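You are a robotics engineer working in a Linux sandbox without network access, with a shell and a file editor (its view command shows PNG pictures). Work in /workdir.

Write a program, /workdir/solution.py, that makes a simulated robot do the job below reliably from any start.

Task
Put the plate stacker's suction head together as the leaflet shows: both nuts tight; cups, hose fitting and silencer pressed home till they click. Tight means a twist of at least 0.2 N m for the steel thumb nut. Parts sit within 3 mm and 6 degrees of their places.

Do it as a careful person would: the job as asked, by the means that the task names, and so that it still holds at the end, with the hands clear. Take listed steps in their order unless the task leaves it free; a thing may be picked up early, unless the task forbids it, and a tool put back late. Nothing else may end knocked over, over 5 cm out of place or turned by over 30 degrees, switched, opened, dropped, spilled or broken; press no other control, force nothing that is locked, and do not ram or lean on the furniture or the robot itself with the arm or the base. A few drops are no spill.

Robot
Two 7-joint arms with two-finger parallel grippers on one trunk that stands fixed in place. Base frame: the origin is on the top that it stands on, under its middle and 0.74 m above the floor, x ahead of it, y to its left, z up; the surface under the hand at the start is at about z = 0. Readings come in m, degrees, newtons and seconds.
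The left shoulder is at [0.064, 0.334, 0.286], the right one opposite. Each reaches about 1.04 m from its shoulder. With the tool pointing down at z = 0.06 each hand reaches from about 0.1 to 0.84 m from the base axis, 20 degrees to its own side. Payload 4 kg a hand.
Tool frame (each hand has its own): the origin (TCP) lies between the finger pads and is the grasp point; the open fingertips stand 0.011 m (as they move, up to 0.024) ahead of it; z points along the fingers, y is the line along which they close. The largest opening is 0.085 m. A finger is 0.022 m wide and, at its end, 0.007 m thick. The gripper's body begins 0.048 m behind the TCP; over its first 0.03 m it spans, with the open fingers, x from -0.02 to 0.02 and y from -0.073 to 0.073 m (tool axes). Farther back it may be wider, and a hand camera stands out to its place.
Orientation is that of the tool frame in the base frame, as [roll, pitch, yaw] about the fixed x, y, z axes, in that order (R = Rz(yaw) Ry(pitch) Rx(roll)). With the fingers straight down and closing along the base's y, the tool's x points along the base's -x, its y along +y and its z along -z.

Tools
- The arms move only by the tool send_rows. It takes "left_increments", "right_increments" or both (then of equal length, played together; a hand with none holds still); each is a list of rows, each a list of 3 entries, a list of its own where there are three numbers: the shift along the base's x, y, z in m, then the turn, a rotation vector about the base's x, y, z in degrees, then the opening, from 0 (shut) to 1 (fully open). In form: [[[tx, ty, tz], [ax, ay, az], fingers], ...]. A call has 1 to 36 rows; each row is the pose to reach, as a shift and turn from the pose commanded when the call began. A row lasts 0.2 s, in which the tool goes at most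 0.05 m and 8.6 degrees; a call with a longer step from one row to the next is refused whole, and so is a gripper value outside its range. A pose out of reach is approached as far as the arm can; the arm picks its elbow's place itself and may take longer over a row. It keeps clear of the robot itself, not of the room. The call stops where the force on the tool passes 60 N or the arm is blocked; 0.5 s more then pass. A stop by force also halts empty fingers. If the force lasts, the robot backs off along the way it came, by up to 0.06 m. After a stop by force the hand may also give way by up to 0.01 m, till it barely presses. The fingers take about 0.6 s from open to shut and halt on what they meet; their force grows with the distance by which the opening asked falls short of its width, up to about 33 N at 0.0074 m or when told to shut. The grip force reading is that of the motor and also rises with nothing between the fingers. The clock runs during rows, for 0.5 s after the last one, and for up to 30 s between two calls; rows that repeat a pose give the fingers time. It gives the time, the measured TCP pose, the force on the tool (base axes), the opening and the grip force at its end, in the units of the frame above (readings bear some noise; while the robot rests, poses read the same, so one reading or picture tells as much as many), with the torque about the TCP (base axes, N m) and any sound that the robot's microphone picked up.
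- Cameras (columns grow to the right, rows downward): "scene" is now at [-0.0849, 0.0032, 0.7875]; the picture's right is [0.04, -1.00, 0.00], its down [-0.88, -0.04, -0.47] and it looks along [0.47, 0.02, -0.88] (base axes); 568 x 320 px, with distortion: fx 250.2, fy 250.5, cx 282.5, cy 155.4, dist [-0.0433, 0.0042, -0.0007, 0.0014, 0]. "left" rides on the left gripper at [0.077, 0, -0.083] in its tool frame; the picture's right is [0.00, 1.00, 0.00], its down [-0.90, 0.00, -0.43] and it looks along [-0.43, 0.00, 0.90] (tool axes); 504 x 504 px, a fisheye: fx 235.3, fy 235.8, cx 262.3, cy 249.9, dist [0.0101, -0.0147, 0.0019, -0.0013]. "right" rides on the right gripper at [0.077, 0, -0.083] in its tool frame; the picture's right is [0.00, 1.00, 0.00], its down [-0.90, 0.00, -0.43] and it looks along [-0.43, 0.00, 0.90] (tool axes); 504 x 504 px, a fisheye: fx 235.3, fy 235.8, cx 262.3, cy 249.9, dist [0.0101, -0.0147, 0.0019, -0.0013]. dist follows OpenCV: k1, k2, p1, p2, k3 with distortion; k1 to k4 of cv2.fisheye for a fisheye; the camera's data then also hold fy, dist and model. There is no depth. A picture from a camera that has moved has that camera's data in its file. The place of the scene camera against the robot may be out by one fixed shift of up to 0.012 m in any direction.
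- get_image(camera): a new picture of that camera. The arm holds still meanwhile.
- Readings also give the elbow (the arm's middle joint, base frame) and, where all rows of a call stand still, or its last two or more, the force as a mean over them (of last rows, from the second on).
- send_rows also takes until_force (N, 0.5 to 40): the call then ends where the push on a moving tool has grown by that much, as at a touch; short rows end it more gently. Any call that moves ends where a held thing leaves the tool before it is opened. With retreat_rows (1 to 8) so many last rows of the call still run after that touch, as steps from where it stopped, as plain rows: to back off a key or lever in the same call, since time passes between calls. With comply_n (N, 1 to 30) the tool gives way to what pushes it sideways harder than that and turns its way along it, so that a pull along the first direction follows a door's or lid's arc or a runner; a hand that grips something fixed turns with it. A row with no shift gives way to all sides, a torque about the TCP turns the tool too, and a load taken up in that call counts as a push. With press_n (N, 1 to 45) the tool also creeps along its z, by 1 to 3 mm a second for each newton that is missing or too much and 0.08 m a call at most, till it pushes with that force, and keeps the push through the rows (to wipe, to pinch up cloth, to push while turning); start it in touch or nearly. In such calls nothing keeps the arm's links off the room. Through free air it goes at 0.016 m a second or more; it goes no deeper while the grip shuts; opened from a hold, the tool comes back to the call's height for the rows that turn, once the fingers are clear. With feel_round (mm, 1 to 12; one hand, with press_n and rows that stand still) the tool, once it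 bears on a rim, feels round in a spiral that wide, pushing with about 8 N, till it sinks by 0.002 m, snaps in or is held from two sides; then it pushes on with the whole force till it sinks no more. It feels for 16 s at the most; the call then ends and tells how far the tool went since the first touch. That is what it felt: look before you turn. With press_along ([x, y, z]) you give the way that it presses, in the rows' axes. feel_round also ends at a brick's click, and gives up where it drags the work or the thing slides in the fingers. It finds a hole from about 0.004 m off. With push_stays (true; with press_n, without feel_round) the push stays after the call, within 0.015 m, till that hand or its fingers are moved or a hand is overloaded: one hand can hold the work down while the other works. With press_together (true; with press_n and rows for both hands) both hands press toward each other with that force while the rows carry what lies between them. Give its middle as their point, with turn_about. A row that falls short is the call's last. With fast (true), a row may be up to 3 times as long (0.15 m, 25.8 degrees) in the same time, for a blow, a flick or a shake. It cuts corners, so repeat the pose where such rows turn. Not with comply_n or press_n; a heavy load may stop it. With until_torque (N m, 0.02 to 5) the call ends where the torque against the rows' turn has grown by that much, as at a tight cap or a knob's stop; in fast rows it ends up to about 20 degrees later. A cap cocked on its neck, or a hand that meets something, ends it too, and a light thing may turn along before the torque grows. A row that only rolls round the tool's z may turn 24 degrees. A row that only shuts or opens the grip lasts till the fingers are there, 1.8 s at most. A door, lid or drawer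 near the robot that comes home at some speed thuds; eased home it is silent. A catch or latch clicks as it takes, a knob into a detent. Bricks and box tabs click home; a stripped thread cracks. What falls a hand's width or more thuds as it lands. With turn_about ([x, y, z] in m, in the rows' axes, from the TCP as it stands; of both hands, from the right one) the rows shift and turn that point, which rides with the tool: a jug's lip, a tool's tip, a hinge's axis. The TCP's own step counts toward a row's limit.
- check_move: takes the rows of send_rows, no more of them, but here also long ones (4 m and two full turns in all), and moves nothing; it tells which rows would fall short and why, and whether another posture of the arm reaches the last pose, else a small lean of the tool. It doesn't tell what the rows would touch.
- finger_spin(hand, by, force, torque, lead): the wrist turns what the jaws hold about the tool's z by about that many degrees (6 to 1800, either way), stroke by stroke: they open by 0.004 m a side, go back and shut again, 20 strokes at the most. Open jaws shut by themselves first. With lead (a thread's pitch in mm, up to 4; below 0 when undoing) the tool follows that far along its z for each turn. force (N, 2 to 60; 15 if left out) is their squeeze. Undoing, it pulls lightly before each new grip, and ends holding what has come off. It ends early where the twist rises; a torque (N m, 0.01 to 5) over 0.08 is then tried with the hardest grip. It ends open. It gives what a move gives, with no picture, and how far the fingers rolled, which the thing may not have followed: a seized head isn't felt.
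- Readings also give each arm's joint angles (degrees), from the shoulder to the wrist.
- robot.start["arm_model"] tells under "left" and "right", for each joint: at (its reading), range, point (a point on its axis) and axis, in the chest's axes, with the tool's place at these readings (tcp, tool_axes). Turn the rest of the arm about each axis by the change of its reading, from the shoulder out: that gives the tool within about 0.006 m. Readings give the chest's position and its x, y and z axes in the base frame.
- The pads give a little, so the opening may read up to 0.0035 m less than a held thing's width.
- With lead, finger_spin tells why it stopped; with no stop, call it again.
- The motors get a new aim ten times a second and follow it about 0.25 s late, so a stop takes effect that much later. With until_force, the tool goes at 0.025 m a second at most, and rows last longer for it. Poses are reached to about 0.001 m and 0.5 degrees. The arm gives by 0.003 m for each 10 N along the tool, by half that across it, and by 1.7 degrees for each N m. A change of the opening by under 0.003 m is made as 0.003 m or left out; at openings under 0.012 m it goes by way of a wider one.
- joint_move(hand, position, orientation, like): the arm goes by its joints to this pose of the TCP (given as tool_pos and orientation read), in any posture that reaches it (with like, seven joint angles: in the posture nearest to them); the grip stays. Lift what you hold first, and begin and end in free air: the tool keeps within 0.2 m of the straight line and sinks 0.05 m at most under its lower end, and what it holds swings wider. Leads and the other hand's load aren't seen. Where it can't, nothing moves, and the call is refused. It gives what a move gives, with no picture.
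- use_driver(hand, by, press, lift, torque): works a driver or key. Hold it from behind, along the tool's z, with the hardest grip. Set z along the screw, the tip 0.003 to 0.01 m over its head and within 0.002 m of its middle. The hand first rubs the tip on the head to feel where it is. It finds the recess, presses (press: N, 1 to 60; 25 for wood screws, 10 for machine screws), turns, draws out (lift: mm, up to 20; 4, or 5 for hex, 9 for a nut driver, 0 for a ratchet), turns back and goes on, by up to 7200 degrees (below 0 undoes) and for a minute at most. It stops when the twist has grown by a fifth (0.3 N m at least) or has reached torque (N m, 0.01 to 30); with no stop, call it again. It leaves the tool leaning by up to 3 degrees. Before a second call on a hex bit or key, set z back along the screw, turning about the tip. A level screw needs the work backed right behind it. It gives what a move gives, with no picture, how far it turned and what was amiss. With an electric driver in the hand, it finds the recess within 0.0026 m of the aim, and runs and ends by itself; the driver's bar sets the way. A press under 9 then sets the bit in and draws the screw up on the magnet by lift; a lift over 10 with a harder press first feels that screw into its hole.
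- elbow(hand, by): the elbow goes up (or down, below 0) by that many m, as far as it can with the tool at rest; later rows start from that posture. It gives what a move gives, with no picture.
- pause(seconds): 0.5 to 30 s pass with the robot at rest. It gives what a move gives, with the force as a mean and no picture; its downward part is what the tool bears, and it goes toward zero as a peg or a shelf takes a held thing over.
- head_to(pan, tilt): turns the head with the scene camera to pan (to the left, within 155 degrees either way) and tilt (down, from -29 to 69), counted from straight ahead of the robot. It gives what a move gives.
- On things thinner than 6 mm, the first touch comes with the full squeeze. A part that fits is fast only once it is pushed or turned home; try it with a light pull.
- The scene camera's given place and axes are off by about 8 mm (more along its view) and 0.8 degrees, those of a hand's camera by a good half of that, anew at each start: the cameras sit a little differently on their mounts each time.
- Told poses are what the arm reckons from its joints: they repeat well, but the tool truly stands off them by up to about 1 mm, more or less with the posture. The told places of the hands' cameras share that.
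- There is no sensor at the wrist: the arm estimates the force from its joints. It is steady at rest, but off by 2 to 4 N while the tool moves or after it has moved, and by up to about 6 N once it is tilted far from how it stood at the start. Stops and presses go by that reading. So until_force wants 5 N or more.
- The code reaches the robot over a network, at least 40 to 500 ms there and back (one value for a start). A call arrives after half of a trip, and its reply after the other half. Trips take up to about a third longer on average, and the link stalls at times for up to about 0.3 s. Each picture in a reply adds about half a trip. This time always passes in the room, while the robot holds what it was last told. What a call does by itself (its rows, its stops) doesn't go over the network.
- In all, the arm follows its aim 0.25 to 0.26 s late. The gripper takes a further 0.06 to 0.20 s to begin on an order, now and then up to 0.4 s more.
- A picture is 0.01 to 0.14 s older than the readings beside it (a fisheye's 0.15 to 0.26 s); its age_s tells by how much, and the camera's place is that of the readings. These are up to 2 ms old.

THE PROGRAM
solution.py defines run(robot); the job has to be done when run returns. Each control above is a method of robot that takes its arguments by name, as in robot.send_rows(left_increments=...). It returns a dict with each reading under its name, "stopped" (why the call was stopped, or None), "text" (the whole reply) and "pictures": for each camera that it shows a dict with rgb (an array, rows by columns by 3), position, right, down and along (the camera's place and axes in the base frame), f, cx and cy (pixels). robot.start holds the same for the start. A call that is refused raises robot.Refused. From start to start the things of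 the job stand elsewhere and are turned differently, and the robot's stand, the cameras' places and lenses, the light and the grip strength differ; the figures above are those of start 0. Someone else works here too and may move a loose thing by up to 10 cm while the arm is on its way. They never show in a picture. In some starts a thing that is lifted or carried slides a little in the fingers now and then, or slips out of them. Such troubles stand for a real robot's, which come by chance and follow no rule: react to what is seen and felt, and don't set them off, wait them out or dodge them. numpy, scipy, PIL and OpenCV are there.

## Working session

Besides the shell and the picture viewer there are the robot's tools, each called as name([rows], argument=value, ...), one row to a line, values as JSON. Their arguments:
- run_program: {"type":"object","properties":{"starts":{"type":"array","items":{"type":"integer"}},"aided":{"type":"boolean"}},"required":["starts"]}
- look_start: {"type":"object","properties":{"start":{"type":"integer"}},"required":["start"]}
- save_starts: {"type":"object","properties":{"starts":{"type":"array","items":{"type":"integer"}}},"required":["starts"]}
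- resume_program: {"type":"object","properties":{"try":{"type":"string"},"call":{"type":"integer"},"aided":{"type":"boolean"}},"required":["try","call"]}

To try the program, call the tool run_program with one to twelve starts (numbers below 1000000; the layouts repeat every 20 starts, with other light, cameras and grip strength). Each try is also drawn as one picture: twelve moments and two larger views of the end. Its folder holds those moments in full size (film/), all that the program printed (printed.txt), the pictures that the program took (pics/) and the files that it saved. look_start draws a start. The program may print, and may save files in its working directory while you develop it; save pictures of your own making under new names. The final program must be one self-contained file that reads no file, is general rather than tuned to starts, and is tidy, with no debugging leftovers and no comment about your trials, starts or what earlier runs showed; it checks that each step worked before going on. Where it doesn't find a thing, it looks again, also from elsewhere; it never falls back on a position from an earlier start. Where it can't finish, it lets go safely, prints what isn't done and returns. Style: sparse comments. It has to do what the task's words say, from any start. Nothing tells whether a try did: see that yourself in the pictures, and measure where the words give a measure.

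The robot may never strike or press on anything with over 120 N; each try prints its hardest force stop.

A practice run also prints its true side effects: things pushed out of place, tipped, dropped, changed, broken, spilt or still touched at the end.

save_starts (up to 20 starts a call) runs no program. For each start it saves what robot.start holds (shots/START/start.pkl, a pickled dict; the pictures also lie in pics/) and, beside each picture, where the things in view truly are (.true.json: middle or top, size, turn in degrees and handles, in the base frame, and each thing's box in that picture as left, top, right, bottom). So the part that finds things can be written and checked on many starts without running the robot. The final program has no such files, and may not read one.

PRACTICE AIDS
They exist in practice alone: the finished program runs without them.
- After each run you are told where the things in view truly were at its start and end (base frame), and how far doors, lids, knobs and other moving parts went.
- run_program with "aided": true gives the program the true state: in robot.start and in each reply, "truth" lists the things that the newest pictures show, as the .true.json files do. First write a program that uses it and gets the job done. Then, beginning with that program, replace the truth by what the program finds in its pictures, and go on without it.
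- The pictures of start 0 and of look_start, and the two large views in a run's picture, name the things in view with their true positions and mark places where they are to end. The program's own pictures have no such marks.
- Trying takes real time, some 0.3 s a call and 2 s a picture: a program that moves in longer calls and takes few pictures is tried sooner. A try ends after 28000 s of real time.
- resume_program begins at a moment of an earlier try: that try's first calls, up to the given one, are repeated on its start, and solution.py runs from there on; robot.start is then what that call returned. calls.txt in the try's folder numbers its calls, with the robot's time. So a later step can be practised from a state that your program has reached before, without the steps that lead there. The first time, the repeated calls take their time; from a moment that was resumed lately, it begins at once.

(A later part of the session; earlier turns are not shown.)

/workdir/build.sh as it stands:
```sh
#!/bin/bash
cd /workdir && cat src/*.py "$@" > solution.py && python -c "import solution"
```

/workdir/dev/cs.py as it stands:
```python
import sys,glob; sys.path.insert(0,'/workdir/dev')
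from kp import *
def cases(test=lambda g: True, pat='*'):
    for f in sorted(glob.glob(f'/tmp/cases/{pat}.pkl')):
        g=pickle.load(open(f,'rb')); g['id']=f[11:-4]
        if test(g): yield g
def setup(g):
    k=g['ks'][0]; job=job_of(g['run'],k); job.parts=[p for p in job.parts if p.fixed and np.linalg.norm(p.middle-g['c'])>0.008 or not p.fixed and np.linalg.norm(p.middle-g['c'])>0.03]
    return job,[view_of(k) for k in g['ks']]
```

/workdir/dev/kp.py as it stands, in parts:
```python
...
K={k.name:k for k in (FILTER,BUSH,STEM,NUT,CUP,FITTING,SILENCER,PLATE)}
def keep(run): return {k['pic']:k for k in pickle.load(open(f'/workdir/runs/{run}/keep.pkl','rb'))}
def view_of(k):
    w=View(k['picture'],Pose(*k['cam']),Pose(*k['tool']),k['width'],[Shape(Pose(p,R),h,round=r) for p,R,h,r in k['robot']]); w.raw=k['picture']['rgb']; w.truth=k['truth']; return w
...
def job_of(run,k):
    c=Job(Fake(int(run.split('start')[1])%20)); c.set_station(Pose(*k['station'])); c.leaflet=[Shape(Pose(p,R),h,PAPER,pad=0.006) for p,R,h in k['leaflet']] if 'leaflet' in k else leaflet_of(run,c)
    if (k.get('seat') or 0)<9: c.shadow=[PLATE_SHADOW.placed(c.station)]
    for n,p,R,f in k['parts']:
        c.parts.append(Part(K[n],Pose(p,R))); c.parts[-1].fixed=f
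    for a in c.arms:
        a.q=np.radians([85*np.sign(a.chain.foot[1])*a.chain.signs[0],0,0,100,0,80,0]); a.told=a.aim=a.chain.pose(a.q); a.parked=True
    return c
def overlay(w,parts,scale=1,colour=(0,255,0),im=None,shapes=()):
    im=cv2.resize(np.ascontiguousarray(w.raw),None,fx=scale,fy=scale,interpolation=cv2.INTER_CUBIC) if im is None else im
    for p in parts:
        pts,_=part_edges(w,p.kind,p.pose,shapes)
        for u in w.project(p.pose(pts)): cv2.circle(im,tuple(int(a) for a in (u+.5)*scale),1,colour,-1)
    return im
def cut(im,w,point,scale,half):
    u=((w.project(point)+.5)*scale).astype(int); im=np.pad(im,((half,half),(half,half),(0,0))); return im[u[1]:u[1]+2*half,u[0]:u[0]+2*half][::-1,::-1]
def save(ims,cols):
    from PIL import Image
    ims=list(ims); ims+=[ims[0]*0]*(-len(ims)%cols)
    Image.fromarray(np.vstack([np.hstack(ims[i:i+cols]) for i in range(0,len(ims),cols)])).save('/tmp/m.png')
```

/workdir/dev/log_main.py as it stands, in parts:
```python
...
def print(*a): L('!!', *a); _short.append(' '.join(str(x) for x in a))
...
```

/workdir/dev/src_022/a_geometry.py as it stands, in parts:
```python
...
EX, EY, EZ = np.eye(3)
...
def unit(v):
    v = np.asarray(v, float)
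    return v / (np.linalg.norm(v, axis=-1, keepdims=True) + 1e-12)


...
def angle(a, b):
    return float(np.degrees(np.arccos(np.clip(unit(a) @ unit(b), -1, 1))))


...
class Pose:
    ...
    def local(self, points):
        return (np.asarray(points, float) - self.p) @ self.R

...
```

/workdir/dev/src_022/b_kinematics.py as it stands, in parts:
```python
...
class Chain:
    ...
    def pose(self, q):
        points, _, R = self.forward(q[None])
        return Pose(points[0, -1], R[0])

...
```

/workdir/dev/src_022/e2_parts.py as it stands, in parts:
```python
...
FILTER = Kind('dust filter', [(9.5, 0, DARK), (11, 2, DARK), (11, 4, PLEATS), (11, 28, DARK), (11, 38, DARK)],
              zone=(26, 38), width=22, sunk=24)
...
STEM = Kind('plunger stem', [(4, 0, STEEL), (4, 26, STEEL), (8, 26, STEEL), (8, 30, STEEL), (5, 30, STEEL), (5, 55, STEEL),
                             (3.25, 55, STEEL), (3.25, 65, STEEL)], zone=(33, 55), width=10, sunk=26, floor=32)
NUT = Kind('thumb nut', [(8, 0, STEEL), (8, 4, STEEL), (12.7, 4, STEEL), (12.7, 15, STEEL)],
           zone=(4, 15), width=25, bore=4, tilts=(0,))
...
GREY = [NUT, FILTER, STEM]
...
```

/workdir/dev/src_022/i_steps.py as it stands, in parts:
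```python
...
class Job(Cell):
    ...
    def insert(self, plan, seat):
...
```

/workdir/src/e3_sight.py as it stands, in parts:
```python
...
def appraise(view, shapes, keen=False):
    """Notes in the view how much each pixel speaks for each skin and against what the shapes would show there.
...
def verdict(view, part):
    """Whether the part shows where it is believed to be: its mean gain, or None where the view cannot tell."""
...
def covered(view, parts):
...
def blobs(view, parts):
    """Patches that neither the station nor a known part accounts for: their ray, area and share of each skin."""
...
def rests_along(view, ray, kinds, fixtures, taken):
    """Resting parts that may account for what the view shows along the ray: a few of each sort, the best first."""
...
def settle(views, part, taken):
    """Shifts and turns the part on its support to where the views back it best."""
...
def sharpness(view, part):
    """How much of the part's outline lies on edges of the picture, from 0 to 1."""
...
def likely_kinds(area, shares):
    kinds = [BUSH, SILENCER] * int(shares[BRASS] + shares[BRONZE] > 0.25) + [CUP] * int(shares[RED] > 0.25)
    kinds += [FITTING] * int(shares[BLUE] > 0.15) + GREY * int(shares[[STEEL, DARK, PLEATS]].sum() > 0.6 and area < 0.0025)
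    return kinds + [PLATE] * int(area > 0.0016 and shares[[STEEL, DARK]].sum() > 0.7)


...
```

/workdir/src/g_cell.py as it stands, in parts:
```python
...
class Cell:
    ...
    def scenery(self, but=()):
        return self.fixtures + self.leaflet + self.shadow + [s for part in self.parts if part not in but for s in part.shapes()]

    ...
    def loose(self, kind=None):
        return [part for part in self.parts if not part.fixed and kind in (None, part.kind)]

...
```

run_program(starts=[100,101,103,104,105,107,109,111,112,115,116,119], aided=true)

```text
start 100: the program ran to its end; ended at 2168 s after 816 calls; force stops 0; side effects: none; picture: runs/022_start100/film.png
truly, at the start (base frame, m): guide bush middle [0.324, 0.254, 0.009], turned -140.0 degrees; plunger stem middle [0.294, 0.203, 0.039], turned -90.0 degrees; guide bush middle [0.381, -0.035, 0.016], turned 134.0 degrees; plunger stem middle [0.294, 0.161, 0.039], turned -90.0 degrees; guide bush middle [0.136, 0.034, 0.016], turned 156.0 degrees; plunger stem middle [0.294, 0.119, 0.039], turned -90.0 degrees; guide bush middle [0.277, 0.301, 0.016], turned -57.0 degrees; plunger stem middle [0.294, 0.077, 0.039], turned -90.0 degrees; dust filter middle [0.406, -0.159, 0.019], turned 51.0 degrees; keeper plate middle [0.39, 0.12, 0.015], turned -90.0 degrees; suction cup middle [0.248, -0.357, 0.031], turned -90.0 degrees; suction cup middle [0.248, -0.399, 0.031], turned -90.0 degrees; suction cup middle [0.248, -0.441, 0.031], turned -90.0 degrees; suction cup middle [0.248, -0.483, 0.031], turned -90.0 degrees; steel thumb nut middle [0.116, -0.448, 0.008], turned -152.0 degrees; steel thumb nut middle [0.402, -0.34, 0.008], turned -108.0 degrees
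truly, at the end (base frame, m): plunger stem middle [0.273, -0.175, 0.068], turned -59.0 degrees; plunger stem middle [0.273, -0.104, 0.068], turned -75.0 degrees; plunger stem middle [0.307, -0.176, 0.068], turned -76.0 degrees; keeper plate middle [0.289, -0.14, 0.069], turned -90.0 degrees; suction cup middle [0.307, -0.104, 0.102], turned -120.0 degrees; suction cup middle [0.307, -0.176, 0.102], turned -150.0 degrees; suction cup middle [0.273, -0.104, 0.102], turned -180.0 degrees; suction cup middle [0.273, -0.175, 0.102], turned -60.0 degrees; steel thumb nut middle [0.29, -0.218, 0.08], turned -122.0 degrees; steel thumb nut middle [0.29, -0.062, 0.08], turned -48.0 degrees; hose fitting middle [0.29, -0.021, 0.058], turned 128.0 degrees; silencer middle [0.29, -0.259, 0.062], turned -46.0 degrees
silencer: it slipped out of the fingers
The suction head is assembled. | t 2168 calls 816 real 1746 cpu 204
lost None

start 101: the program ran to its end; ended at 2097 s after 795 calls; force stops 0; side effects: none; picture: runs/022_start101/film.png
truly, at the start (base frame, m): guide bush middle [0.112, 0.015, 0.016], turned -148.0 degrees; plunger stem middle [0.294, 0.103, 0.039], turned -90.0 degrees; guide bush middle [0.166, -0.242, 0.016], turned 144.0 degrees; plunger stem middle [0.294, 0.061, 0.039], turned -90.0 degrees; guide bush middle [0.248, 0.175, 0.016], turned -37.0 degrees; plunger stem middle [0.294, 0.019, 0.039], turned -90.0 degrees; guide bush middle [0.387, -0.179, 0.016], turned -23.0 degrees; plunger stem middle [0.294, -0.023, 0.039], turned -90.0 degrees; dust filter middle [0.471, -0.493, 0.019], turned -94.0 degrees; keeper plate middle [0.39, 0.02, 0.015], turned -90.0 degrees; suction cup middle [0.26, -0.455, 0.031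], turned -96.0 degrees; suction cup middle [0.248, -0.499, 0.031], turned -90.0 degrees; suction cup middle [0.248, -0.541, 0.031], turned -90.0 degrees; suction cup middle [0.248, -0.583, 0.031], turned -90.0 degrees; steel thumb nut middle [0.484, -0.419, 0.008], turned -74.0 degrees; steel thumb nut middle [0.276, -0.666, 0.008], turned 83.0 degrees
truly, at the end (base frame, m): guide bush middle [0.272, -0.205, 0.045], turned 152.0 degrees; plunger stem middle [0.273, -0.276, 0.068], turned -180.0 degrees; plunger stem middle [0.307, -0.276, 0.068], turned 179.0 degrees; guide bush middle [0.273, -0.276, 0.045], turned -37.0 degrees; plunger stem middle [0.306, -0.204, 0.068], turned -135.0 degrees; plunger stem middle [0.273, -0.204, 0.068], turned 150.0 degrees; keeper plate middle [0.289, -0.24, 0.069], turned -90.0 degrees; suction cup middle [0.306, -0.204, 0.102], turned 25.0 degrees; suction cup middle [0.307, -0.276, 0.102], turned -75.0 degrees; suction cup middle [0.273, -0.204, 0.102], turned 15.0 degrees; suction cup middle [0.273, -0.276, 0.102], turned 0.0 degrees; steel thumb nut middle [0.29, -0.162, 0.08], turned -85.0 degrees; steel thumb nut middle [0.29, -0.318, 0.08], turned 57.0 degrees; hose fitting middle [0.29, -0.121, 0.058], turned -157.0 degrees; silencer middle [0.29, -0.359, 0.062], turned 140.0 degrees
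silencer: it slipped out of the fingers
The suction head is assembled. | t 2097 calls 795 real 1819 cpu 270
lost None

start 103: the program ran to its end; ended at 1081 s after 624 calls; force stops 0; side effects: none; picture: runs/022_start103/film.png
truly, at the start (base frame, m): guide bush middle [0.153, 0.022, 0.016], turned -80.0 degrees; plunger stem middle [0.294, 0.203, 0.039], turned -90.0 degrees; guide bush middle [0.168, -0.078, 0.016], turned 171.0 degrees; plunger stem middle [0.294, 0.161, 0.039], turned -90.0 degrees; guide bush middle [0.433, -0.036, 0.016], turned 55.0 degrees; plunger stem middle [0.294, 0.119, 0.039], turned -90.0 degrees; guide bush middle [0.337, -0.016, 0.024], turned 82.0 degrees; plunger stem middle [0.294, 0.077, 0.039], turned -90.0 degrees; dust filter middle [0.167, -0.196, 0.019], turned 36.0 degrees; keeper plate middle [0.39, 0.12, 0.015], turned -90.0 degrees; suction cup middle [0.248, -0.357, 0.031], turned -90.0 degrees; suction cup middle [0.248, -0.399, 0.031], turned -90.0 degrees; suction cup middle [0.248, -0.441, 0.031], turned -90.0 degrees; suction cup middle [0.248, -0.483, 0.031], turned -90.0 degrees; steel thumb nut middle [0.462, -0.103, 0.008], turned 102.0 degrees; steel thumb nut middle [0.36, -0.405, 0.008], turned 124.0 degrees
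truly, at the end (base frame, m): guide bush middle [0.274, -0.104, 0.045], turned -112.0 degrees; plunger stem middle [0.273, -0.104, 0.068], turned -161.0 degrees; dust filter middle [0.293, -0.146, 0.061], turned 20.0 degrees; keeper plate middle [0.301, -0.144, 0.099], turned -109.0 degrees; suction cup middle [0.248, -0.357, 0.031], turned -90.0 degrees; suction cup middle [0.248, -0.399, 0.031], turned -90.0 degrees; suction cup middle [0.248, -0.441, 0.031], turned -90.0 degrees; suction cup middle [0.248, -0.483, 0.031], turned -90.0 degrees; steel thumb nut middle [0.462, -0.103, 0.008], turned 102.0 degrees; steel thumb nut middle [0.36, -0.405, 0.008], turned 124.0 degrees; hose fitting middle [0.18, -0.123, 0.008], turned 68.0 degrees; silencer middle [0.291, -0.315, 0.008], turned -98.0 degrees
Stopped: DEV lost.
Not done: keeper plate, thumb nut, thumb nut, suction cup, suction cup, suction cup, suction cup, hose fitting, silencer. | t 1081 calls 623 real 1013 cpu 141
lost ['dust filter', 'keeper plate']

start 104: the program ran to its end; ended at 2236 s after 773 calls; force stops 0; side effects: none; picture: runs/022_start104/film.png
truly, at the start (base frame, m): guide bush middle [0.303, 0.217, 0.013], turned -135.0 degrees; plunger stem middle [0.294, 0.403, 0.039], turned -90.0 degrees; guide bush middle [0.174, 0.126, 0.016], turned -122.0 degrees; plunger stem middle [0.294, 0.361, 0.039], turned -90.0 degrees; guide bush middle [0.39, 0.161, 0.016], turned 34.0 degrees; plunger stem middle [0.294, 0.319, 0.039], turned -90.0 degrees; guide bush middle [0.39, 0.485, 0.016], turned -122.0 degrees; plunger stem middle [0.294, 0.277, 0.039], turned -90.0 degrees; dust filter middle [0.356, -0.125, 0.019], turned 102.0 degrees; keeper plate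 middle [0.39, 0.32, 0.015], turned -90.0 degrees; suction cup middle [0.248, -0.157, 0.031], turned -90.0 degrees; suction cup middle [0.248, -0.199, 0.031], turned -90.0 degrees; suction cup middle [0.248, -0.241, 0.031], turned -90.0 degrees; suction cup middle [0.248, -0.283, 0.031], turned -90.0 degrees; steel thumb nut middle [0.497, -0.232, 0.008], turned -168.0 degrees; steel thumb nut middle [0.184, -0.004, 0.008], turned -33.0 degrees
truly, at the end (base frame, m): guide bush middle [0.307, 0.096, 0.045], turned 68.0 degrees; guide bush middle [0.307, 0.024, 0.045], turned 34.0 degrees; plunger stem middle [0.307, 0.024, 0.068], turned -45.0 degrees; plunger stem middle [0.308, 0.096, 0.068], turned -121.0 degrees; keeper plate middle [0.29, 0.06, 0.069], turned -90.0 degrees; suction cup middle [0.308, 0.096, 0.102], turned -45.0 degrees; suction cup middle [0.307, 0.024, 0.102], turned -75.0 degrees; suction cup middle [0.273, 0.096, 0.102], turned -150.0 degrees; suction cup middle [0.273, 0.024, 0.102], turned -120.0 degrees; steel thumb nut middle [0.29, -0.018, 0.08], turned -126.0 degrees; steel thumb nut middle [0.29, 0.138, 0.08], turned -55.0 degrees; hose fitting middle [0.29, 0.179, 0.058], turned 113.0 degrees; silencer middle [0.29, -0.059, 0.062], turned -30.0 degrees
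hose fitting: it slipped out of the fingers
The suction head is assembled. | t 2235 calls 769 real 1931 cpu 230
lost None

start 105: the program ran to its end; ended at 1934 s after 733 calls; force stops 0; side effects: none; picture: runs/022_start105/film.png
truly, at the start (base frame, m): guide bush middle [0.189, 0.161, 0.016], turned -175.0 degrees; plunger stem middle [0.294, 0.403, 0.039], turned -90.0 degrees; guide bush middle [0.332, 0.464, 0.016], turned 125.0 degrees; plunger stem middle [0.294, 0.361, 0.039], turned -90.0 degrees; guide bush middle [0.373, 0.122, 0.016], turned -31.0 degrees; plunger stem middle [0.294, 0.319, 0.039], turned -90.0 degrees; guide bush middle [0.379, 0.191, 0.016], turned 37.0 degrees; plunger stem middle [0.294, 0.277, 0.039], turned -90.0 degrees; dust filter middle [0.482, -0.187, 0.019], turned 21.0 degrees; keeper plate middle [0.39, 0.32, 0.015], turned -90.0 degrees; suction cup middle [0.248, -0.157, 0.031], turned -90.0 degrees; suction cup middle [0.248, -0.199, 0.031], turned -90.0 degrees; suction cup middle [0.248, -0.241, 0.031], turned -90.0 degrees; suction cup middle [0.248, -0.283, 0.031], turned -90.0 degrees; steel thumb nut middle [0.478, 0.073, 0.008], turned -40.0 degrees; steel thumb nut middle [0.406, -0.027, 0.008], turned -64.0 degrees
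truly, at the end (base frame, m): plunger stem middle [0.273, 0.023, 0.068], turned -105.0 degrees; plunger stem middle [0.273, 0.096, 0.068], turned -90.0 degrees; keeper plate middle [0.29, 0.06, 0.069], turned -91.0 degrees; suction cup middle [0.308, 0.095, 0.102], turned -45.0 degrees; suction cup middle [0.307, 0.024, 0.102], turned -45.0 degrees; suction cup middle [0.273, 0.096, 0.102], turned -135.0 degrees; suction cup middle [0.273, 0.023, 0.102], turned -105.0 degrees; steel thumb nut middle [0.29, -0.018, 0.08], turned -70.0 degrees; steel thumb nut middle [0.29, 0.138, 0.08], turned -79.0 degrees; hose fitting middle [0.29, 0.179, 0.058], turned 67.0 degrees; silencer middle [0.29, -0.059, 0.062], turned -105.0 degrees
suction cup: it slipped out of the fingers
The suction head is assembled. | t 1934 calls 731 real 1550 cpu 162
lost None

start 107: the program ran to its end; ended at 2803 s after 1014 calls; force stops 0; side effects: none; picture: runs/022_start107/film.png
truly, at the start (base frame, m): guide bush middle [0.12, -0.14, 0.009], turned 109.0 degrees; plunger stem middle [0.194, 0.103, 0.039], turned -90.0 degrees; guide bush middle [-0.005, -0.084, 0.016], turned 87.0 degrees; plunger stem middle [0.194, 0.061, 0.039], turned -90.0 degrees; guide bush middle [0.141, -0.219, 0.024], turned -82.0 degrees; plunger stem middle [0.194, 0.019, 0.039], turned -90.0 degrees; guide bush middle [0.054, -0.195, 0.016], turned -111.0 degrees; plunger stem middle [0.194, -0.023, 0.039], turned -90.0 degrees; dust filter middle [0.324, -0.168, 0.019], turned 148.0 degrees; keeper plate middle [0.29, 0.02, 0.015], turned -90.0 degrees; suction cup middle [0.166, -0.455, 0.031], turned -92.0 degrees; suction cup middle [0.148, -0.499, 0.031], turned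 -90.0 degrees; suction cup middle [0.148, -0.541, 0.031], turned -90.0 degrees; suction cup middle [0.162, -0.586, 0.031], turned -86.0 degrees; steel thumb nut middle [-0.009, -0.229, 0.008], turned 27.0 degrees; steel thumb nut middle [0.059, -0.588, 0.008], turned -114.0 degrees
truly, at the end (base frame, m): guide bush middle [0.207, -0.276, 0.045], turned 158.0 degrees; plunger stem middle [0.207, -0.277, 0.068], turned -90.0 degrees; keeper plate middle [0.189, -0.241, 0.069], turned -90.0 degrees; suction cup middle [0.207, -0.205, 0.102], turned 164.0 degrees; suction cup middle [0.207, -0.277, 0.102], turned -150.0 degrees; suction cup middle [0.173, -0.204, 0.102], turned -45.0 degrees; suction cup middle [0.173, -0.277, 0.102], turned -58.0 degrees; steel thumb nut middle [0.19, -0.162, 0.08], turned 69.0 degrees; steel thumb nut middle [0.19, -0.318, 0.08], turned -83.0 degrees; hose fitting middle [0.19, -0.121, 0.058], turned -157.0 degrees; silencer middle [0.19, -0.359, 0.062], turned -60.0 degrees; red bus bar middle [0.11, 0.78, 0.008], turned -90.0 degrees
silencer: it slipped out of the fingers
The suction head is assembled. | t 2803 calls 1013 real 2197 cpu 307
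lost None

start 109: the program ran to its end; ended at 1884 s after 661 calls; force stops 0; side effects: none; picture: runs/022_start109/film.png
truly, at the start (base frame, m): guide bush middle [0.14, -0.097, 0.016], turned 139.0 degrees; plunger stem middle [0.294, 0.153, 0.039], turned -90.0 degrees; guide bush middle [0.457, -0.05, 0.016], turned -79.0 degrees; plunger stem middle [0.294, 0.111, 0.039], turned -90.0 degrees; guide bush middle [0.181, 0.022, 0.016], turned -90.0 degrees; plunger stem middle [0.294, 0.069, 0.039], turned -90.0 degrees; guide bush middle [0.135, 0.093, 0.016], turned -84.0 degrees; plunger stem middle [0.294, 0.027, 0.039], turned -90.0 degrees; dust filter middle [0.331, -0.598, 0.019], turned -136.0 degrees; keeper plate middle [0.39, 0.07, 0.015], turned -90.0 degrees; suction cup middle [0.248, -0.407, 0.031], turned -90.0 degrees; suction cup middle [0.248, -0.449, 0.031], turned -90.0 degrees; suction cup middle [0.248, -0.491, 0.031], turned -90.0 degrees; suction cup middle [0.248, -0.533, 0.031], turned -90.0 degrees; steel thumb nut middle [0.447, -0.502, 0.008], turned -111.0 degrees; steel thumb nut middle [0.407, -0.343, 0.008], turned 25.0 degrees
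truly, at the end (base frame, m): guide bush middle [0.307, -0.154, 0.045], turned 138.0 degrees; guide bush middle [0.307, -0.226, 0.045], turned -49.0 degrees; plunger stem middle [0.273, -0.154, 0.068], turned -142.0 degrees; plunger stem middle [0.307, -0.226, 0.068], turned -150.0 degrees; plunger stem middle [0.307, -0.154, 0.068], turned -114.0 degrees; keeper plate middle [0.29, -0.19, 0.069], turned -91.0 degrees; suction cup middle [0.307, -0.154, 0.102], turned 45.0 degrees; suction cup middle [0.307, -0.226, 0.102], turned -124.0 degrees; suction cup middle [0.273, -0.154, 0.102], turned 0.0 degrees; suction cup middle [0.273, -0.225, 0.102], turned -15.0 degrees; steel thumb nut middle [0.29, -0.268, 0.08], turned -136.0 degrees; steel thumb nut middle [0.29, -0.112, 0.08], turned -7.0 degrees; hose fitting middle [0.29, -0.071, 0.058], turned 68.0 degrees; silencer middle [0.29, -0.309, 0.062], turned -135.0 degrees
silencer: it slipped out of the fingers
The suction head is assembled. | t 1883 calls 660 real 1491 cpu 183
lost None

start 111: the program ran to its end; ended at 2060 s after 865 calls; force stops 0; side effects: none; picture: runs/022_start111/film.png
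truly, at the start (base frame, m): guide bush middle [0.058, 0.255, 0.016], turned 179.0 degrees; plunger stem middle [0.244, 0.353, 0.039], turned -90.0 degrees; guide bush middle [0.309, 0.05, 0.009], turned -88.0 degrees; plunger stem middle [0.244, 0.311, 0.039], turned -90.0 degrees; guide bush middle [0.143, 0.12, 0.016], turned -44.0 degrees; plunger stem middle [0.244, 0.269, 0.039], turned -90.0 degrees; guide bush middle [0.42, 0.114, 0.016], turned -135.0 degrees; plunger stem middle [0.244, 0.227, 0.039], turned -90.0 degrees; dust filter middle [0.049, -0.245, 0.019], turned -127.0 degrees; keeper plate middle [0.34, 0.27, 0.015], turned -90.0 degrees; suction cup middle [0.198, -0.207, 0.031], turned -90.0 degrees; suction cup middle [0.198, -0.249, 0.031], turned -90.0 degrees; suction cup middle [0.198, -0.291, 0.031], turned -90.0 degrees; suction cup middle [0.198, -0.333, 0.031], turned -90.0 degrees; steel thumb nut middle [0.392, -0.012, 0.008], turned 166.0 degrees; steel thumb nut middle [0.403, -0.338, 0.008], turned -130.0 degrees
truly, at the end (base frame, m): plunger stem middle [0.223, 0.046, 0.068], turned -30.0 degrees; guide bush middle [0.257, 0.046, 0.045], turned 35.0 degrees; plunger stem middle [0.223, -0.026, 0.068], turned -120.0 degrees; guide bush middle [0.256, -0.026, 0.045], turned -79.0 degrees; plunger stem middle [0.257, -0.026, 0.068], turned -145.0 degrees; plunger stem middle [0.257, 0.046, 0.068], turned -75.0 degrees; keeper plate middle [0.24, 0.011, 0.069], turned -90.0 degrees; suction cup middle [0.257, 0.046, 0.102], turned -45.0 degrees; suction cup middle [0.257, -0.026, 0.102], turned -45.0 degrees; suction cup middle [0.223, 0.046, 0.102], turned -125.0 degrees; suction cup middle [0.223, -0.026, 0.102], turned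 -120.0 degrees; steel thumb nut middle [0.24, 0.088, 0.08], turned -154.0 degrees; steel thumb nut middle [0.24, -0.068, 0.08], turned -46.0 degrees; hose fitting middle [0.24, 0.129, 0.058], turned 53.0 degrees; silencer middle [0.24, -0.109, 0.062], turned -149.0 degrees
silencer: it did not go in
The suction head is assembled. | t 2060 calls 861 real 1678 cpu 183
lost None

start 112: the program ran to its end; ended at 2458 s after 1014 calls; force stops 0; side effects: none; picture: runs/022_start112/film.png
truly, at the start (base frame, m): guide bush middle [0.167, 0.268, 0.016], turned -122.0 degrees; plunger stem middle [0.294, 0.303, 0.039], turned -90.0 degrees; guide bush middle [0.159, 0.165, 0.016], turned -128.0 degrees; plunger stem middle [0.294, 0.261, 0.039], turned -90.0 degrees; guide bush middle [0.448, 0.4, 0.016], turned 133.0 degrees; plunger stem middle [0.294, 0.219, 0.039], turned -90.0 degrees; guide bush middle [0.402, -0.002, 0.016], turned -92.0 degrees; plunger stem middle [0.294, 0.177, 0.039], turned -90.0 degrees; dust filter middle [0.195, -0.093, 0.019], turned -38.0 degrees; keeper plate middle [0.39, 0.22, 0.015], turned -90.0 degrees; suction cup middle [0.248, -0.257, 0.031], turned -90.0 degrees; suction cup middle [0.248, -0.299, 0.031], turned -90.0 degrees; suction cup middle [0.248, -0.341, 0.031], turned -90.0 degrees; suction cup middle [0.248, -0.383, 0.031], turned -90.0 degrees; steel thumb nut middle [0.383, -0.137, 0.008], turned 171.0 degrees; steel thumb nut middle [0.457, -0.222, 0.008], turned -39.0 degrees
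truly, at the end (base frame, m): plunger stem middle [0.273, -0.076, 0.068], turned -60.0 degrees; plunger stem middle [0.273, -0.004, 0.068], turned -165.0 degrees; plunger stem middle [0.307, -0.004, 0.068], turned -136.0 degrees; keeper plate middle [0.29, -0.039, 0.069], turned -91.0 degrees; suction cup middle [0.307, -0.004, 0.102], turned -104.0 degrees; suction cup middle [0.307, -0.004, 0.125], turned -116.0 degrees; suction cup middle [0.307, -0.075, 0.102], turned -43.0 degrees; suction cup middle [0.273, -0.004, 0.102], turned 45.0 degrees; steel thumb nut middle [0.29, 0.038, 0.08], turned 156.0 degrees; steel thumb nut middle [0.29, -0.118, 0.08], turned 161.0 degrees; hose fitting middle [0.29, 0.079, 0.058], turned 141.0 degrees; silencer middle [0.29, -0.159, 0.062], turned -55.0 degrees
silencer: it slipped out of the fingers
The suction head is assembled. | t 2458 calls 1011 real 2214 cpu 326
lost ['suction cup']

start 115: the program ran to its end; ended at 2214 s after 863 calls; force stops 0; side effects: none; picture: runs/022_start115/film.png
truly, at the start (base frame, m): guide bush middle [0.296, 0.362, 0.016], turned -100.0 degrees; plunger stem middle [0.244, 0.253, 0.039], turned -90.0 degrees; guide bush middle [0.436, 0.161, 0.016], turned 174.0 degrees; plunger stem middle [0.244, 0.211, 0.039], turned -90.0 degrees; guide bush middle [0.319, -0.019, 0.016], turned -127.0 degrees; plunger stem middle [0.244, 0.169, 0.039], turned -90.0 degrees; guide bush middle [0.357, -0.147, 0.016], turned -21.0 degrees; plunger stem middle [0.244, 0.127, 0.039], turned -90.0 degrees; dust filter middle [0.377, -0.236, 0.019], turned -179.0 degrees; keeper plate middle [0.34, 0.17, 0.015], turned -90.0 degrees; suction cup middle [0.198,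 -0.307, 0.031], turned -90.0 degrees; suction cup middle [0.198, -0.349, 0.031], turned -90.0 degrees; suction cup middle [0.198, -0.391, 0.031], turned -90.0 degrees; suction cup middle [0.198, -0.433, 0.031], turned -90.0 degrees; steel thumb nut middle [0.078, -0.249, 0.008], turned 123.0 degrees; steel thumb nut middle [0.388, -0.393, 0.008], turned 174.0 degrees
truly, at the end (base frame, m): plunger stem middle [0.223, -0.054, 0.068], turned -132.0 degrees; guide bush middle [0.257, -0.054, 0.045], turned -126.0 degrees; plunger stem middle [0.257, -0.126, 0.068], turned -76.0 degrees; guide bush middle [0.257, -0.126, 0.045], turned -97.0 degrees; plunger stem middle [0.257, -0.054, 0.068], turned -75.0 degrees; dust filter middle [0.241, -0.09, 0.047], turned 15.0 degrees; keeper plate middle [0.24, -0.089, 0.069], turned -91.0 degrees; suction cup middle [0.257, -0.054, 0.102], turned -120.0 degrees; suction cup middle [0.257, -0.126, 0.102], turned -120.0 degrees; suction cup middle [0.223, -0.054, 0.102], turned -75.0 degrees; suction cup middle [0.223, -0.126, 0.102], turned -135.0 degrees; steel thumb nut middle [0.24, -0.012, 0.08], turned -109.0 degrees; steel thumb nut middle [0.24, -0.168, 0.08], turned 149.0 degrees; hose fitting middle [0.24, 0.029, 0.058], turned 66.0 degrees; silencer middle [0.24, -0.209, 0.062], turned 122.0 degrees; red bus bar middle [0.16, 0.93, 0.008], turned -90.0 degrees
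thumb nut: it slipped out of the fingers
The suction head is assembled. | t 2213 calls 861 real 1788 cpu 256
lost None

start 116: the program ran to its end; ended at 2226 s after 715 calls; force stops 0; side effects: none; picture: runs/022_start116/film.png
truly, at the start (base frame, m): guide bush middle [0.344, 0.343, 0.016], turned 1.0 degrees; plunger stem middle [0.294, 0.303, 0.039], turned -90.0 degrees; guide bush middle [0.098, 0.243, 0.016], turned 53.0 degrees; plunger stem middle [0.294, 0.261, 0.039], turned -90.0 degrees; guide bush middle [0.332, 0.21, 0.016], turned -4.0 degrees; plunger stem middle [0.294, 0.219, 0.039], turned -90.0 degrees; guide bush middle [0.123, -0.093, 0.016], turned -31.0 degrees; plunger stem middle [0.294, 0.177, 0.039], turned -90.0 degrees; dust filter middle [0.326, -0.336, 0.019], turned -74.0 degrees; keeper plate middle [0.39, 0.22, 0.015], turned -90.0 degrees; suction cup middle [0.248, -0.257, 0.031], turned -90.0 degrees; suction cup middle [0.248, -0.299, 0.031], turned -90.0 degrees; suction cup middle [0.248, -0.341, 0.031], turned -90.0 degrees; suction cup middle [0.248, -0.383, 0.031], turned -90.0 degrees; steel thumb nut middle [0.458, -0.211, 0.008], turned 164.0 degrees; steel thumb nut middle [0.198, -0.248, 0.008], turned -40.0 degrees
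truly, at the end (base frame, m): dust filter middle [0.326, -0.336, 0.019], turned -74.0 degrees; keeper plate middle [0.29, -0.041, 0.069], turned -91.0 degrees; suction cup middle [0.307, -0.005, 0.102], turned -30.0 degrees; suction cup middle [0.308, -0.076, 0.102], turned -149.0 degrees; suction cup middle [0.273, -0.005, 0.102], turned -30.0 degrees; suction cup middle [0.273, -0.077, 0.102], turned 165.0 degrees; steel thumb nut middle [0.29, -0.118, 0.08], turned 149.0 degrees; steel thumb nut middle [0.29, 0.038, 0.08], turned -35.0 degrees; hose fitting middle [0.29, 0.079, 0.058], turned 66.0 degrees; silencer middle [0.29, -0.159, 0.062], turned -60.0 degrees
suction cup: it slipped out of the fingers
The suction head is assembled. | t 2226 calls 715 real 1893 cpu 211
lost ['dust filter']

start 119: the program ran to its end; ended at 2969 s after 929 calls; force stops 0; side effects: none; picture: runs/022_start119/film.png
truly, at the start (base frame, m): guide bush middle [0.306, -0.093, 0.024], turned 84.0 degrees; plunger stem middle [0.294, 0.103, 0.039], turned -90.0 degrees; guide bush middle [0.102, -0.158, 0.016], turned 100.0 degrees; plunger stem middle [0.294, 0.061, 0.039], turned -90.0 degrees; guide bush middle [0.104, 0.093, 0.016], turned -83.0 degrees; plunger stem middle [0.294, 0.019, 0.039], turned -90.0 degrees; guide bush middle [0.176, -0.089, 0.016], turned 0.0 degrees; plunger stem middle [0.294, -0.023, 0.039], turned -90.0 degrees; dust filter middle [0.194, -0.704, 0.019], turned 109.0 degrees; keeper plate middle [0.39, 0.02, 0.015], turned -90.0 degrees; suction cup middle [0.248, -0.457, 0.031], turned -90.0 degrees; suction cup middle [0.248, -0.499, 0.031], turned -90.0 degrees; suction cup middle [0.248, -0.541,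 0.031], turned -90.0 degrees; suction cup middle [0.248, -0.583, 0.031], turned -90.0 degrees; steel thumb nut middle [0.189, -0.37, 0.008], turned 20.0 degrees; steel thumb nut middle [0.177, -0.61, 0.008], turned 153.0 degrees
truly, at the end (base frame, m): guide bush middle [0.273, -0.204, 0.045], turned 50.0 degrees; plunger stem middle [0.273, -0.205, 0.068], turned -152.0 degrees; keeper plate middle [0.289, -0.24, 0.069], turned -90.0 degrees; suction cup middle [0.273, -0.276, 0.102], turned -135.0 degrees; suction cup middle [0.307, -0.204, 0.102], turned -86.0 degrees; suction cup middle [0.306, -0.276, 0.102], turned -90.0 degrees; suction cup middle [0.273, -0.205, 0.102], turned 47.0 degrees; steel thumb nut middle [0.29, -0.162, 0.08], turned -175.0 degrees; steel thumb nut middle [0.29, -0.318, 0.08], turned -157.0 degrees; hose fitting middle [0.29, -0.121, 0.058], turned -68.0 degrees; silencer middle [0.29, -0.359, 0.062], turned -83.0 degrees; small positive plate middle [0.305, 0.727, 0.058], turned 90.0 degrees; red bus bar middle [0.21, 0.78, 0.008], turned -90.0 degrees
silencer: it slipped out of the fingers
The suction head is assembled. | t 2969 calls 924 real 2336 cpu 362
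lost None
```

```bash
cd /workdir
cat dev/brief.py; grep -c "## DROP" runs/022_*/log.txt | tr '\n' ' '; echo; for s in 116 103; do echo "--- $s"; grep -v "^  c[0-9]" runs/022_start$s/log.txt | awk '/== guide/{exit} {print}' | cut -c1-230; done
```

```text
import sys,re
f=sys.argv[1]; a=sys.argv[2] if len(sys.argv)>2 else 'station'; n=int(sys.argv[3]) if len(sys.argv)>3 else 400
L=open(f'/workdir/runs/{f}/log.txt').read().split('\n'); i=next(k for k,l in enumerate(L) if re.search(a,l)); out=[]; last=''
for l in L[i:]:
    if re.match(r'  c\d+ t\d+ . send_rows  p.* w[\d.]+ $',l) or ' pic ' in l: continue
    if "'until_force': 10" in l and 'stopped' not in l: continue
    if l.startswith('   plan') and l[:32]==last: continue
    if l.startswith('   plan'): last=l[:32]
    if l.startswith('=='): last=''
    l=l.replace('truth-belief','T').replace('send_rows ','').replace("'stopped': ",'').replace(' (right hand)','').replace(' (left hand)','').replace('stopped in ','').replace(', ',' ').replace('.0 ',' ').replace('.0]',']').replace("'",'')
    out.append(l[:170].strip())
print('\n'.join(out[:n]))
runs/022_start100/log.txt:9 runs/022_start101/log.txt:4 runs/022_start103/log.txt:3 runs/022_start104/log.txt:7 runs/022_start105/log.txt:5 runs/022_start107/log.txt:10 runs/022_start109/log.txt:5 runs/022_start111/log.txt:8 runs/022_start112/log.txt:10 runs/022_start115/log.txt:5 runs/022_start116/log.txt:4 runs/022_start119/log.txt:9 
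--- 116
station [289.8, -40.6, 0.0] [[0.0, 0.0, -0.0], [-0.0, -0.7, 0.2]] Counter({'plunger stem': 4, 'guide bush': 2, 'suction cup': 2, 'thumb nut': 2, 'keeper plate': 1, 'dust filter': 1, 'hose fitting': 1})
== dust filter [0.0, 0.0, 28.0] cpu 22
   plan right seat tilt 0 short 0.0 low 27.0 open 36 cost 0.3
!! dust filter: it is not where it was seen
   scanned [37.4, -298.3, 0.0] []
   scanned [37.4, -298.3, 0.0] []
   scanned [-0.0, -300.0, 0.0] []
   scanned [150.0, -300.0, 0.0] []
   scanned [-140.0, -300.0, 0.0] []
   scanned [-0.0, -100.0, 0.0] []
   scanned [-0.0, -500.0, 0.0] []
   scanned [150.0, -100.0, 0.0] []
   scanned [150.0, -500.0, 0.0] []
   scanned [300.0, -300.0, 0.0] []
   scanned [-140.0, -100.0, 0.0] []
   scanned [-140.0, -500.0, 0.0] []
   scanned [300.0, -100.0, 0.0] []
   scanned [300.0, -500.0, 0.0] []
   scanned [-300.0, -300.0, 0.0] []
   scanned [-300.0, -100.0, 0.0] []
## FAILED dust filter
--- 103
station [289.3, -139.5, 0.0] [[0.0, 0.0, -0.1], [-0.5, 0.2, 0.3]] Counter({'plunger stem': 4, 'guide bush': 4, 'suction cup': 3, 'thumb nut': 2, 'keeper plate': 1, 'dust filter': 1, 'hose fitting': 1, 'silencer': 1})
== dust filter [0.0, 0.0, 28.0] cpu 28
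   plan left seat tilt 0 short 0.0 low 27.0 open 36 cost 0.7
   measured dust filter [-124.1, -55.8, 18.8] tilt 1 share 0.84  truth-belief [1.7, -0.7, 0.2] tilt 0
   plan left seat tilt 0 short 0.0 low 27.0 open 36 cost 0.1
## DROP dust filter 1.05 [0.2, 0.1, 133.4]
!! dust filter: it slipped out of the fingers
   shows True 0.47 [-0.3, 0.4, -0.6] truth-belief [-0.3, -6.5, 14.0] tilt 60
!! dust filter: it does not go home
   scanned [0.1, 0.1, 0.0] [('lter', [0.0, 0.0, 54.0])]
   plan left seat tilt 0 short 0.0 low 27.0 open 36 cost 0.0
!! dust filter: it is not where it was seen
   shows False 0.27 [-0.2, -0.1, -0.6] truth-belief [0.7, -6.5, 14.0] tilt 68
   examined dust filter [-0.0, -3.8, 63.6] -> None truth-belief [0.7, -2.6, -2.6] tilt 68
   scanned [-0.5, 0.1, 0.0] []
   examined dust filter [5.3, -18.8, 70.9] -> None truth-belief [-4.6, 12.3, -9.9] tilt 68
   scanned [-0.5, 0.1, 0.0] []
   scanned [-1.3, 100.0, 0.0] []
   scanned [1.3, -100.0, 0.0] []
   scanned [-141.2, 98.2, 0.0] []
   scanned [-138.7, -101.7, 0.0] []
   scanned [148.7, 101.9, 0.0] []
   scanned [151.2, -98.1, 0.0] []
   scanned [-3.8, 300.0, 0.0] []
   scanned [3.8, -300.0, 0.0] []
   scanned [-301.2, 96.2, 0.0] []
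   examined dust filter [-41.1, -251.1, 30.9] -> None truth-belief [41.8, 244.7, 30.1] tilt 68
   scanned [-298.7, -103.8, 0.0] []
   scanned [298.7, 103.8, 0.0] []
   scanned [301.2, -96.2, 0.0] []
   scanned [-143.8, 298.2, 0.0] []
## FAILED dust filter
```

```bash
cd /workdir && ./build.sh && cat > dev/t_g.py <<'EOF'
import sys; sys.path.insert(0,'/workdir/dev')
from cs import *
run=sys.argv[1]; kind=K[sys.argv[2]]; ks=keep(run); ims=[]
for n in map(int,sys.argv[3:]):
    k=ks[n]; job=job_of(run,k); job.parts=[p for p in job.parts if p.kind is not kind or p.fixed]; v=view_of(k)
    T=[t for t in k['truth'] if kind.name in t['name']]; 
    if not T: print(n,'no truth'); continue
    c=np.array(min(T,key=lambda t:np.linalg.norm(t['centre']-v.cam.p))['centre'])
    fx=job.scenery(job.loose()); others=job.loose(); appraise(v,fx,True)
    for ray,area,sh in blobs(v,others):
        if np.linalg.norm(np.cross(ray,c-v.cam.p))<0.04:
            s=rests_along(v,ray,[kind],fx,{v:covered(v,others)})[:1]
            print(n,'area %.1f'%(area*1e4),sh.round(2),[x.name for x in likely_kinds(area,sh)],s and (verdict(v,s[0]),sharpness(v,s[0]),np.round((s[0].middle-c)*1e3),round(angle(s[0].pose.axis,EZ))))
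    g=np.float32(v.gain); best=g[1:].argmax(0)+1; pal=np.array([(0,0,0),(200,200,200),(90,90,160),(255,255,0),(255,160,0),(160,80,0),(0,0,255),(255,0,0)],np.uint8)
    m=pal[best]*(g[1:].max(0)>1.5)[...,None]
    ims+=[cut(overlay(v,[],2),v,c,2,130),cut(cv2.resize(np.uint8(m),None,fx=2,fy=2,interpolation=0),v,c,2,130)]
save(ims,6)
EOF
python dev/t_g.py 022_start116 "dust filter" 10 11 12 13 14 15
```

```text
10 area 2.6 [0.   0.46 0.37 0.17 0.   0.   0.   0.  ] ['thumb nut', 'dust filter', 'plunger stem'] (1.7846466302871704, 0.7562134265899658, array([-0., -1., -0.]), 0)
```

View /tmp/m.png

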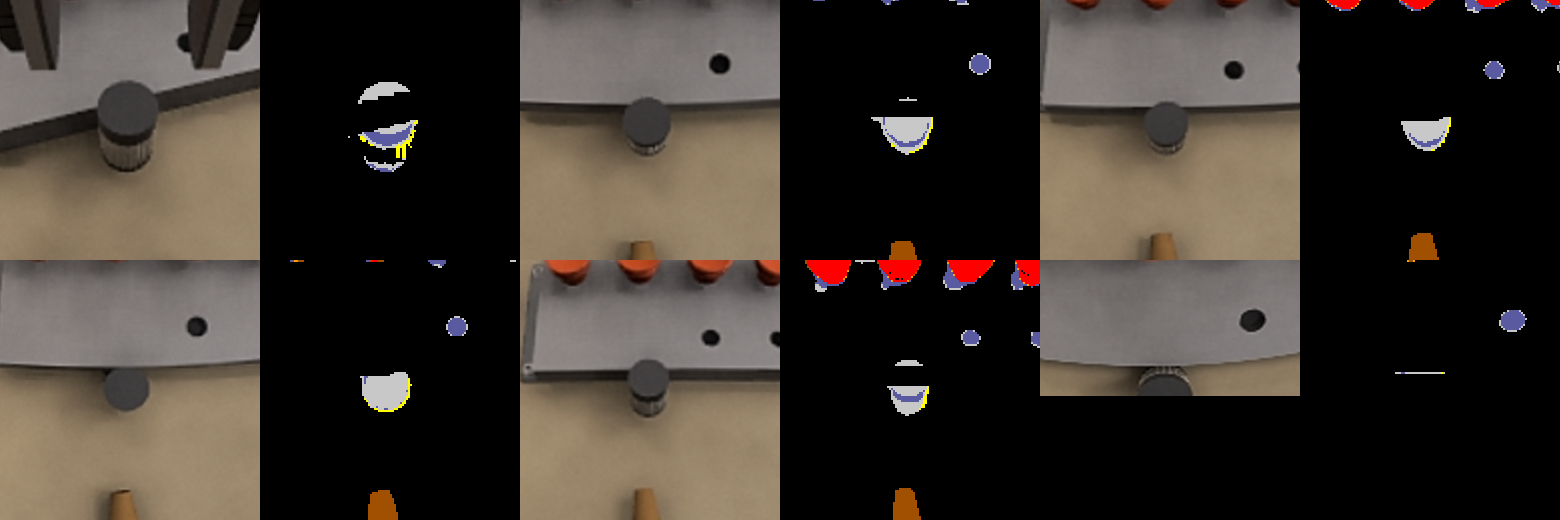

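```bash
cd /workdir && cat > dev/t_f.py <<'EOF'
import sys; sys.path.insert(0,'/workdir/dev')
from cs import *
ks=keep('022_start116')
for n in (10,11,12,14,20):
    k=ks[n]; st=Pose(*k['station']); print(n,[(nm[-6:],np.round(st.local(p)*1e3).tolist(),R[2,2].round(1)) for nm,p,R,f in k['parts'] if K[nm] in (NUT,FILTER,STEM) and abs(st.local(p)[0]-0.004)>0.002])
k=ks[10]; job=job_of('022_start116',k); job.parts=[p for p in job.parts if p.kind is not FILTER]; fx=job.scenery(job.loose()); others=job.loose()
for n in (10,11,13):
    v=appraise(view_of(ks[n]),fx); c=np.array([t for t in ks[n]['truth'] if 'filter' in t['name']][0]['centre']); taken={v:covered(v,others)}
    for p in rests_along(v,unit(c-v.cam.p),GREY,fx,taken): print(n,p.kind.name,round(angle(p.pose.axis,EZ)),round(settle([v],p,taken)),round(sharpness(v,p),2),np.round((p.middle-c)*1e3))
EOF
python dev/t_f.py | head -40
```

```text
10 [('filter', [37.0, -298.0, 0.0], np.float64(1.0)), ('mb nut', [-92.0, -210.0, 0.0], np.float64(1.0)), ('mb nut', [168.0, -171.0, 0.0], np.float64(1.0))]
11 [('mb nut', [-92.0, -210.0, 0.0], np.float64(1.0)), ('mb nut', [36.0, -297.0, 0.0], np.float64(1.0)), ('mb nut', [168.0, -171.0, 0.0], np.float64(1.0))]
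12 [('mb nut', [-92.0, -210.0, 0.0], np.float64(1.0)), ('mb nut', [36.0, -297.0, 0.0], np.float64(1.0)), ('mb nut', [168.0, -171.0, 0.0], np.float64(1.0))]
14 [('mb nut', [-92.0, -210.0, 0.0], np.float64(1.0)), ('mb nut', [36.0, -297.0, 0.0], np.float64(1.0)), ('mb nut', [168.0, -171.0, 0.0], np.float64(1.0))]
20 [('mb nut', [36.0, -297.0, 0.0], np.float64(1.0)), ('mb nut', [168.0, -171.0, 0.0], np.float64(1.0)), ('mb nut', [-92.0, -208.0, 0.0], np.float64(1.0)), ('mb nut', [35.0, -275.0, 0.0], np.float64(1.0))]
10 thumb nut 180 1022 0.46 [ -2.  -2. -12.]
10 thumb nut 90 1017 0.49 [ 5. -5. -6.]
10 thumb nut 0 1038 0.47 [ -0.  -3. -12.]
10 thumb nut 90 1020 0.5 [ 4. -5. -6.]
10 thumb nut 90 1013 0.49 [ 3. -4. -6.]
10 thumb nut 90 1012 0.49 [ 4. -2. -6.]
10 plunger stem 180 833 0.4 [10. -3. 13.]
10 plunger stem 0 810 0.37 [ 8. -2. 13.]
10 plunger stem 96 727 0.31 [ -3.   2. -11.]
10 plunger stem 96 670 0.38 [ -5.   7. -11.]
10 plunger stem 96 682 0.38 [ -5.   7. -11.]
10 plunger stem 96 642 0.37 [ -9.  12. -11.]
11 thumb nut 0 1045 0.5 [ -1.  -3. -12.]
11 thumb nut 180 1040 0.44 [ -2.  -2. -12.]
11 thumb nut 90 1024 0.47 [ 2. -3. -6.]
11 thumb nut 90 1018 0.47 [ 2. -3. -6.]
11 thumb nut 90 1010 0.47 [ 2. -2. -6.]
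11 thumb nut 90 997 0.49 [ 1. -3. -6.]
11 dust filter 0 855 0.67 [-0. -2. -0.]
11 dust filter 180 830 0.64 [ 1. -2. -0.]
11 plunger stem 180 777 0.35 [ 7. -1. 13.]
11 plunger stem 0 754 0.31 [ 6. -1. 13.]
11 plunger stem 96 769 0.36 [ -4.   1. -11.]
11 plunger stem 96 713 0.28 [ -4.  -5. -11.]
11 plunger stem 96 716 0.29 [ -5.   2. -11.]
11 plunger stem 96 752 0.38 [ -4. -14. -11.]
13 thumb nut 0 1084 0.62 [ -1.  -2. -12.]
13 thumb nut 180 1077 0.45 [ -1.  -2. -12.]
13 thumb nut 90 982 0.42 [ 1. -2. -6.]
13 thumb nut 90 985 0.42 [ 1. -2. -6.]
13 thumb nut 90 978 0.49 [ 2. -3. -6.]
13 thumb nut 90 955 0.5 [ 2. -1. -6.]
13 dust filter 0 913 0.74 [-0. -2. -0.]
13 dust filter 180 916 0.71 [-0. -2. -0.]
13 plunger stem 96 740 0.41 [ -4.   2. -11.]
```

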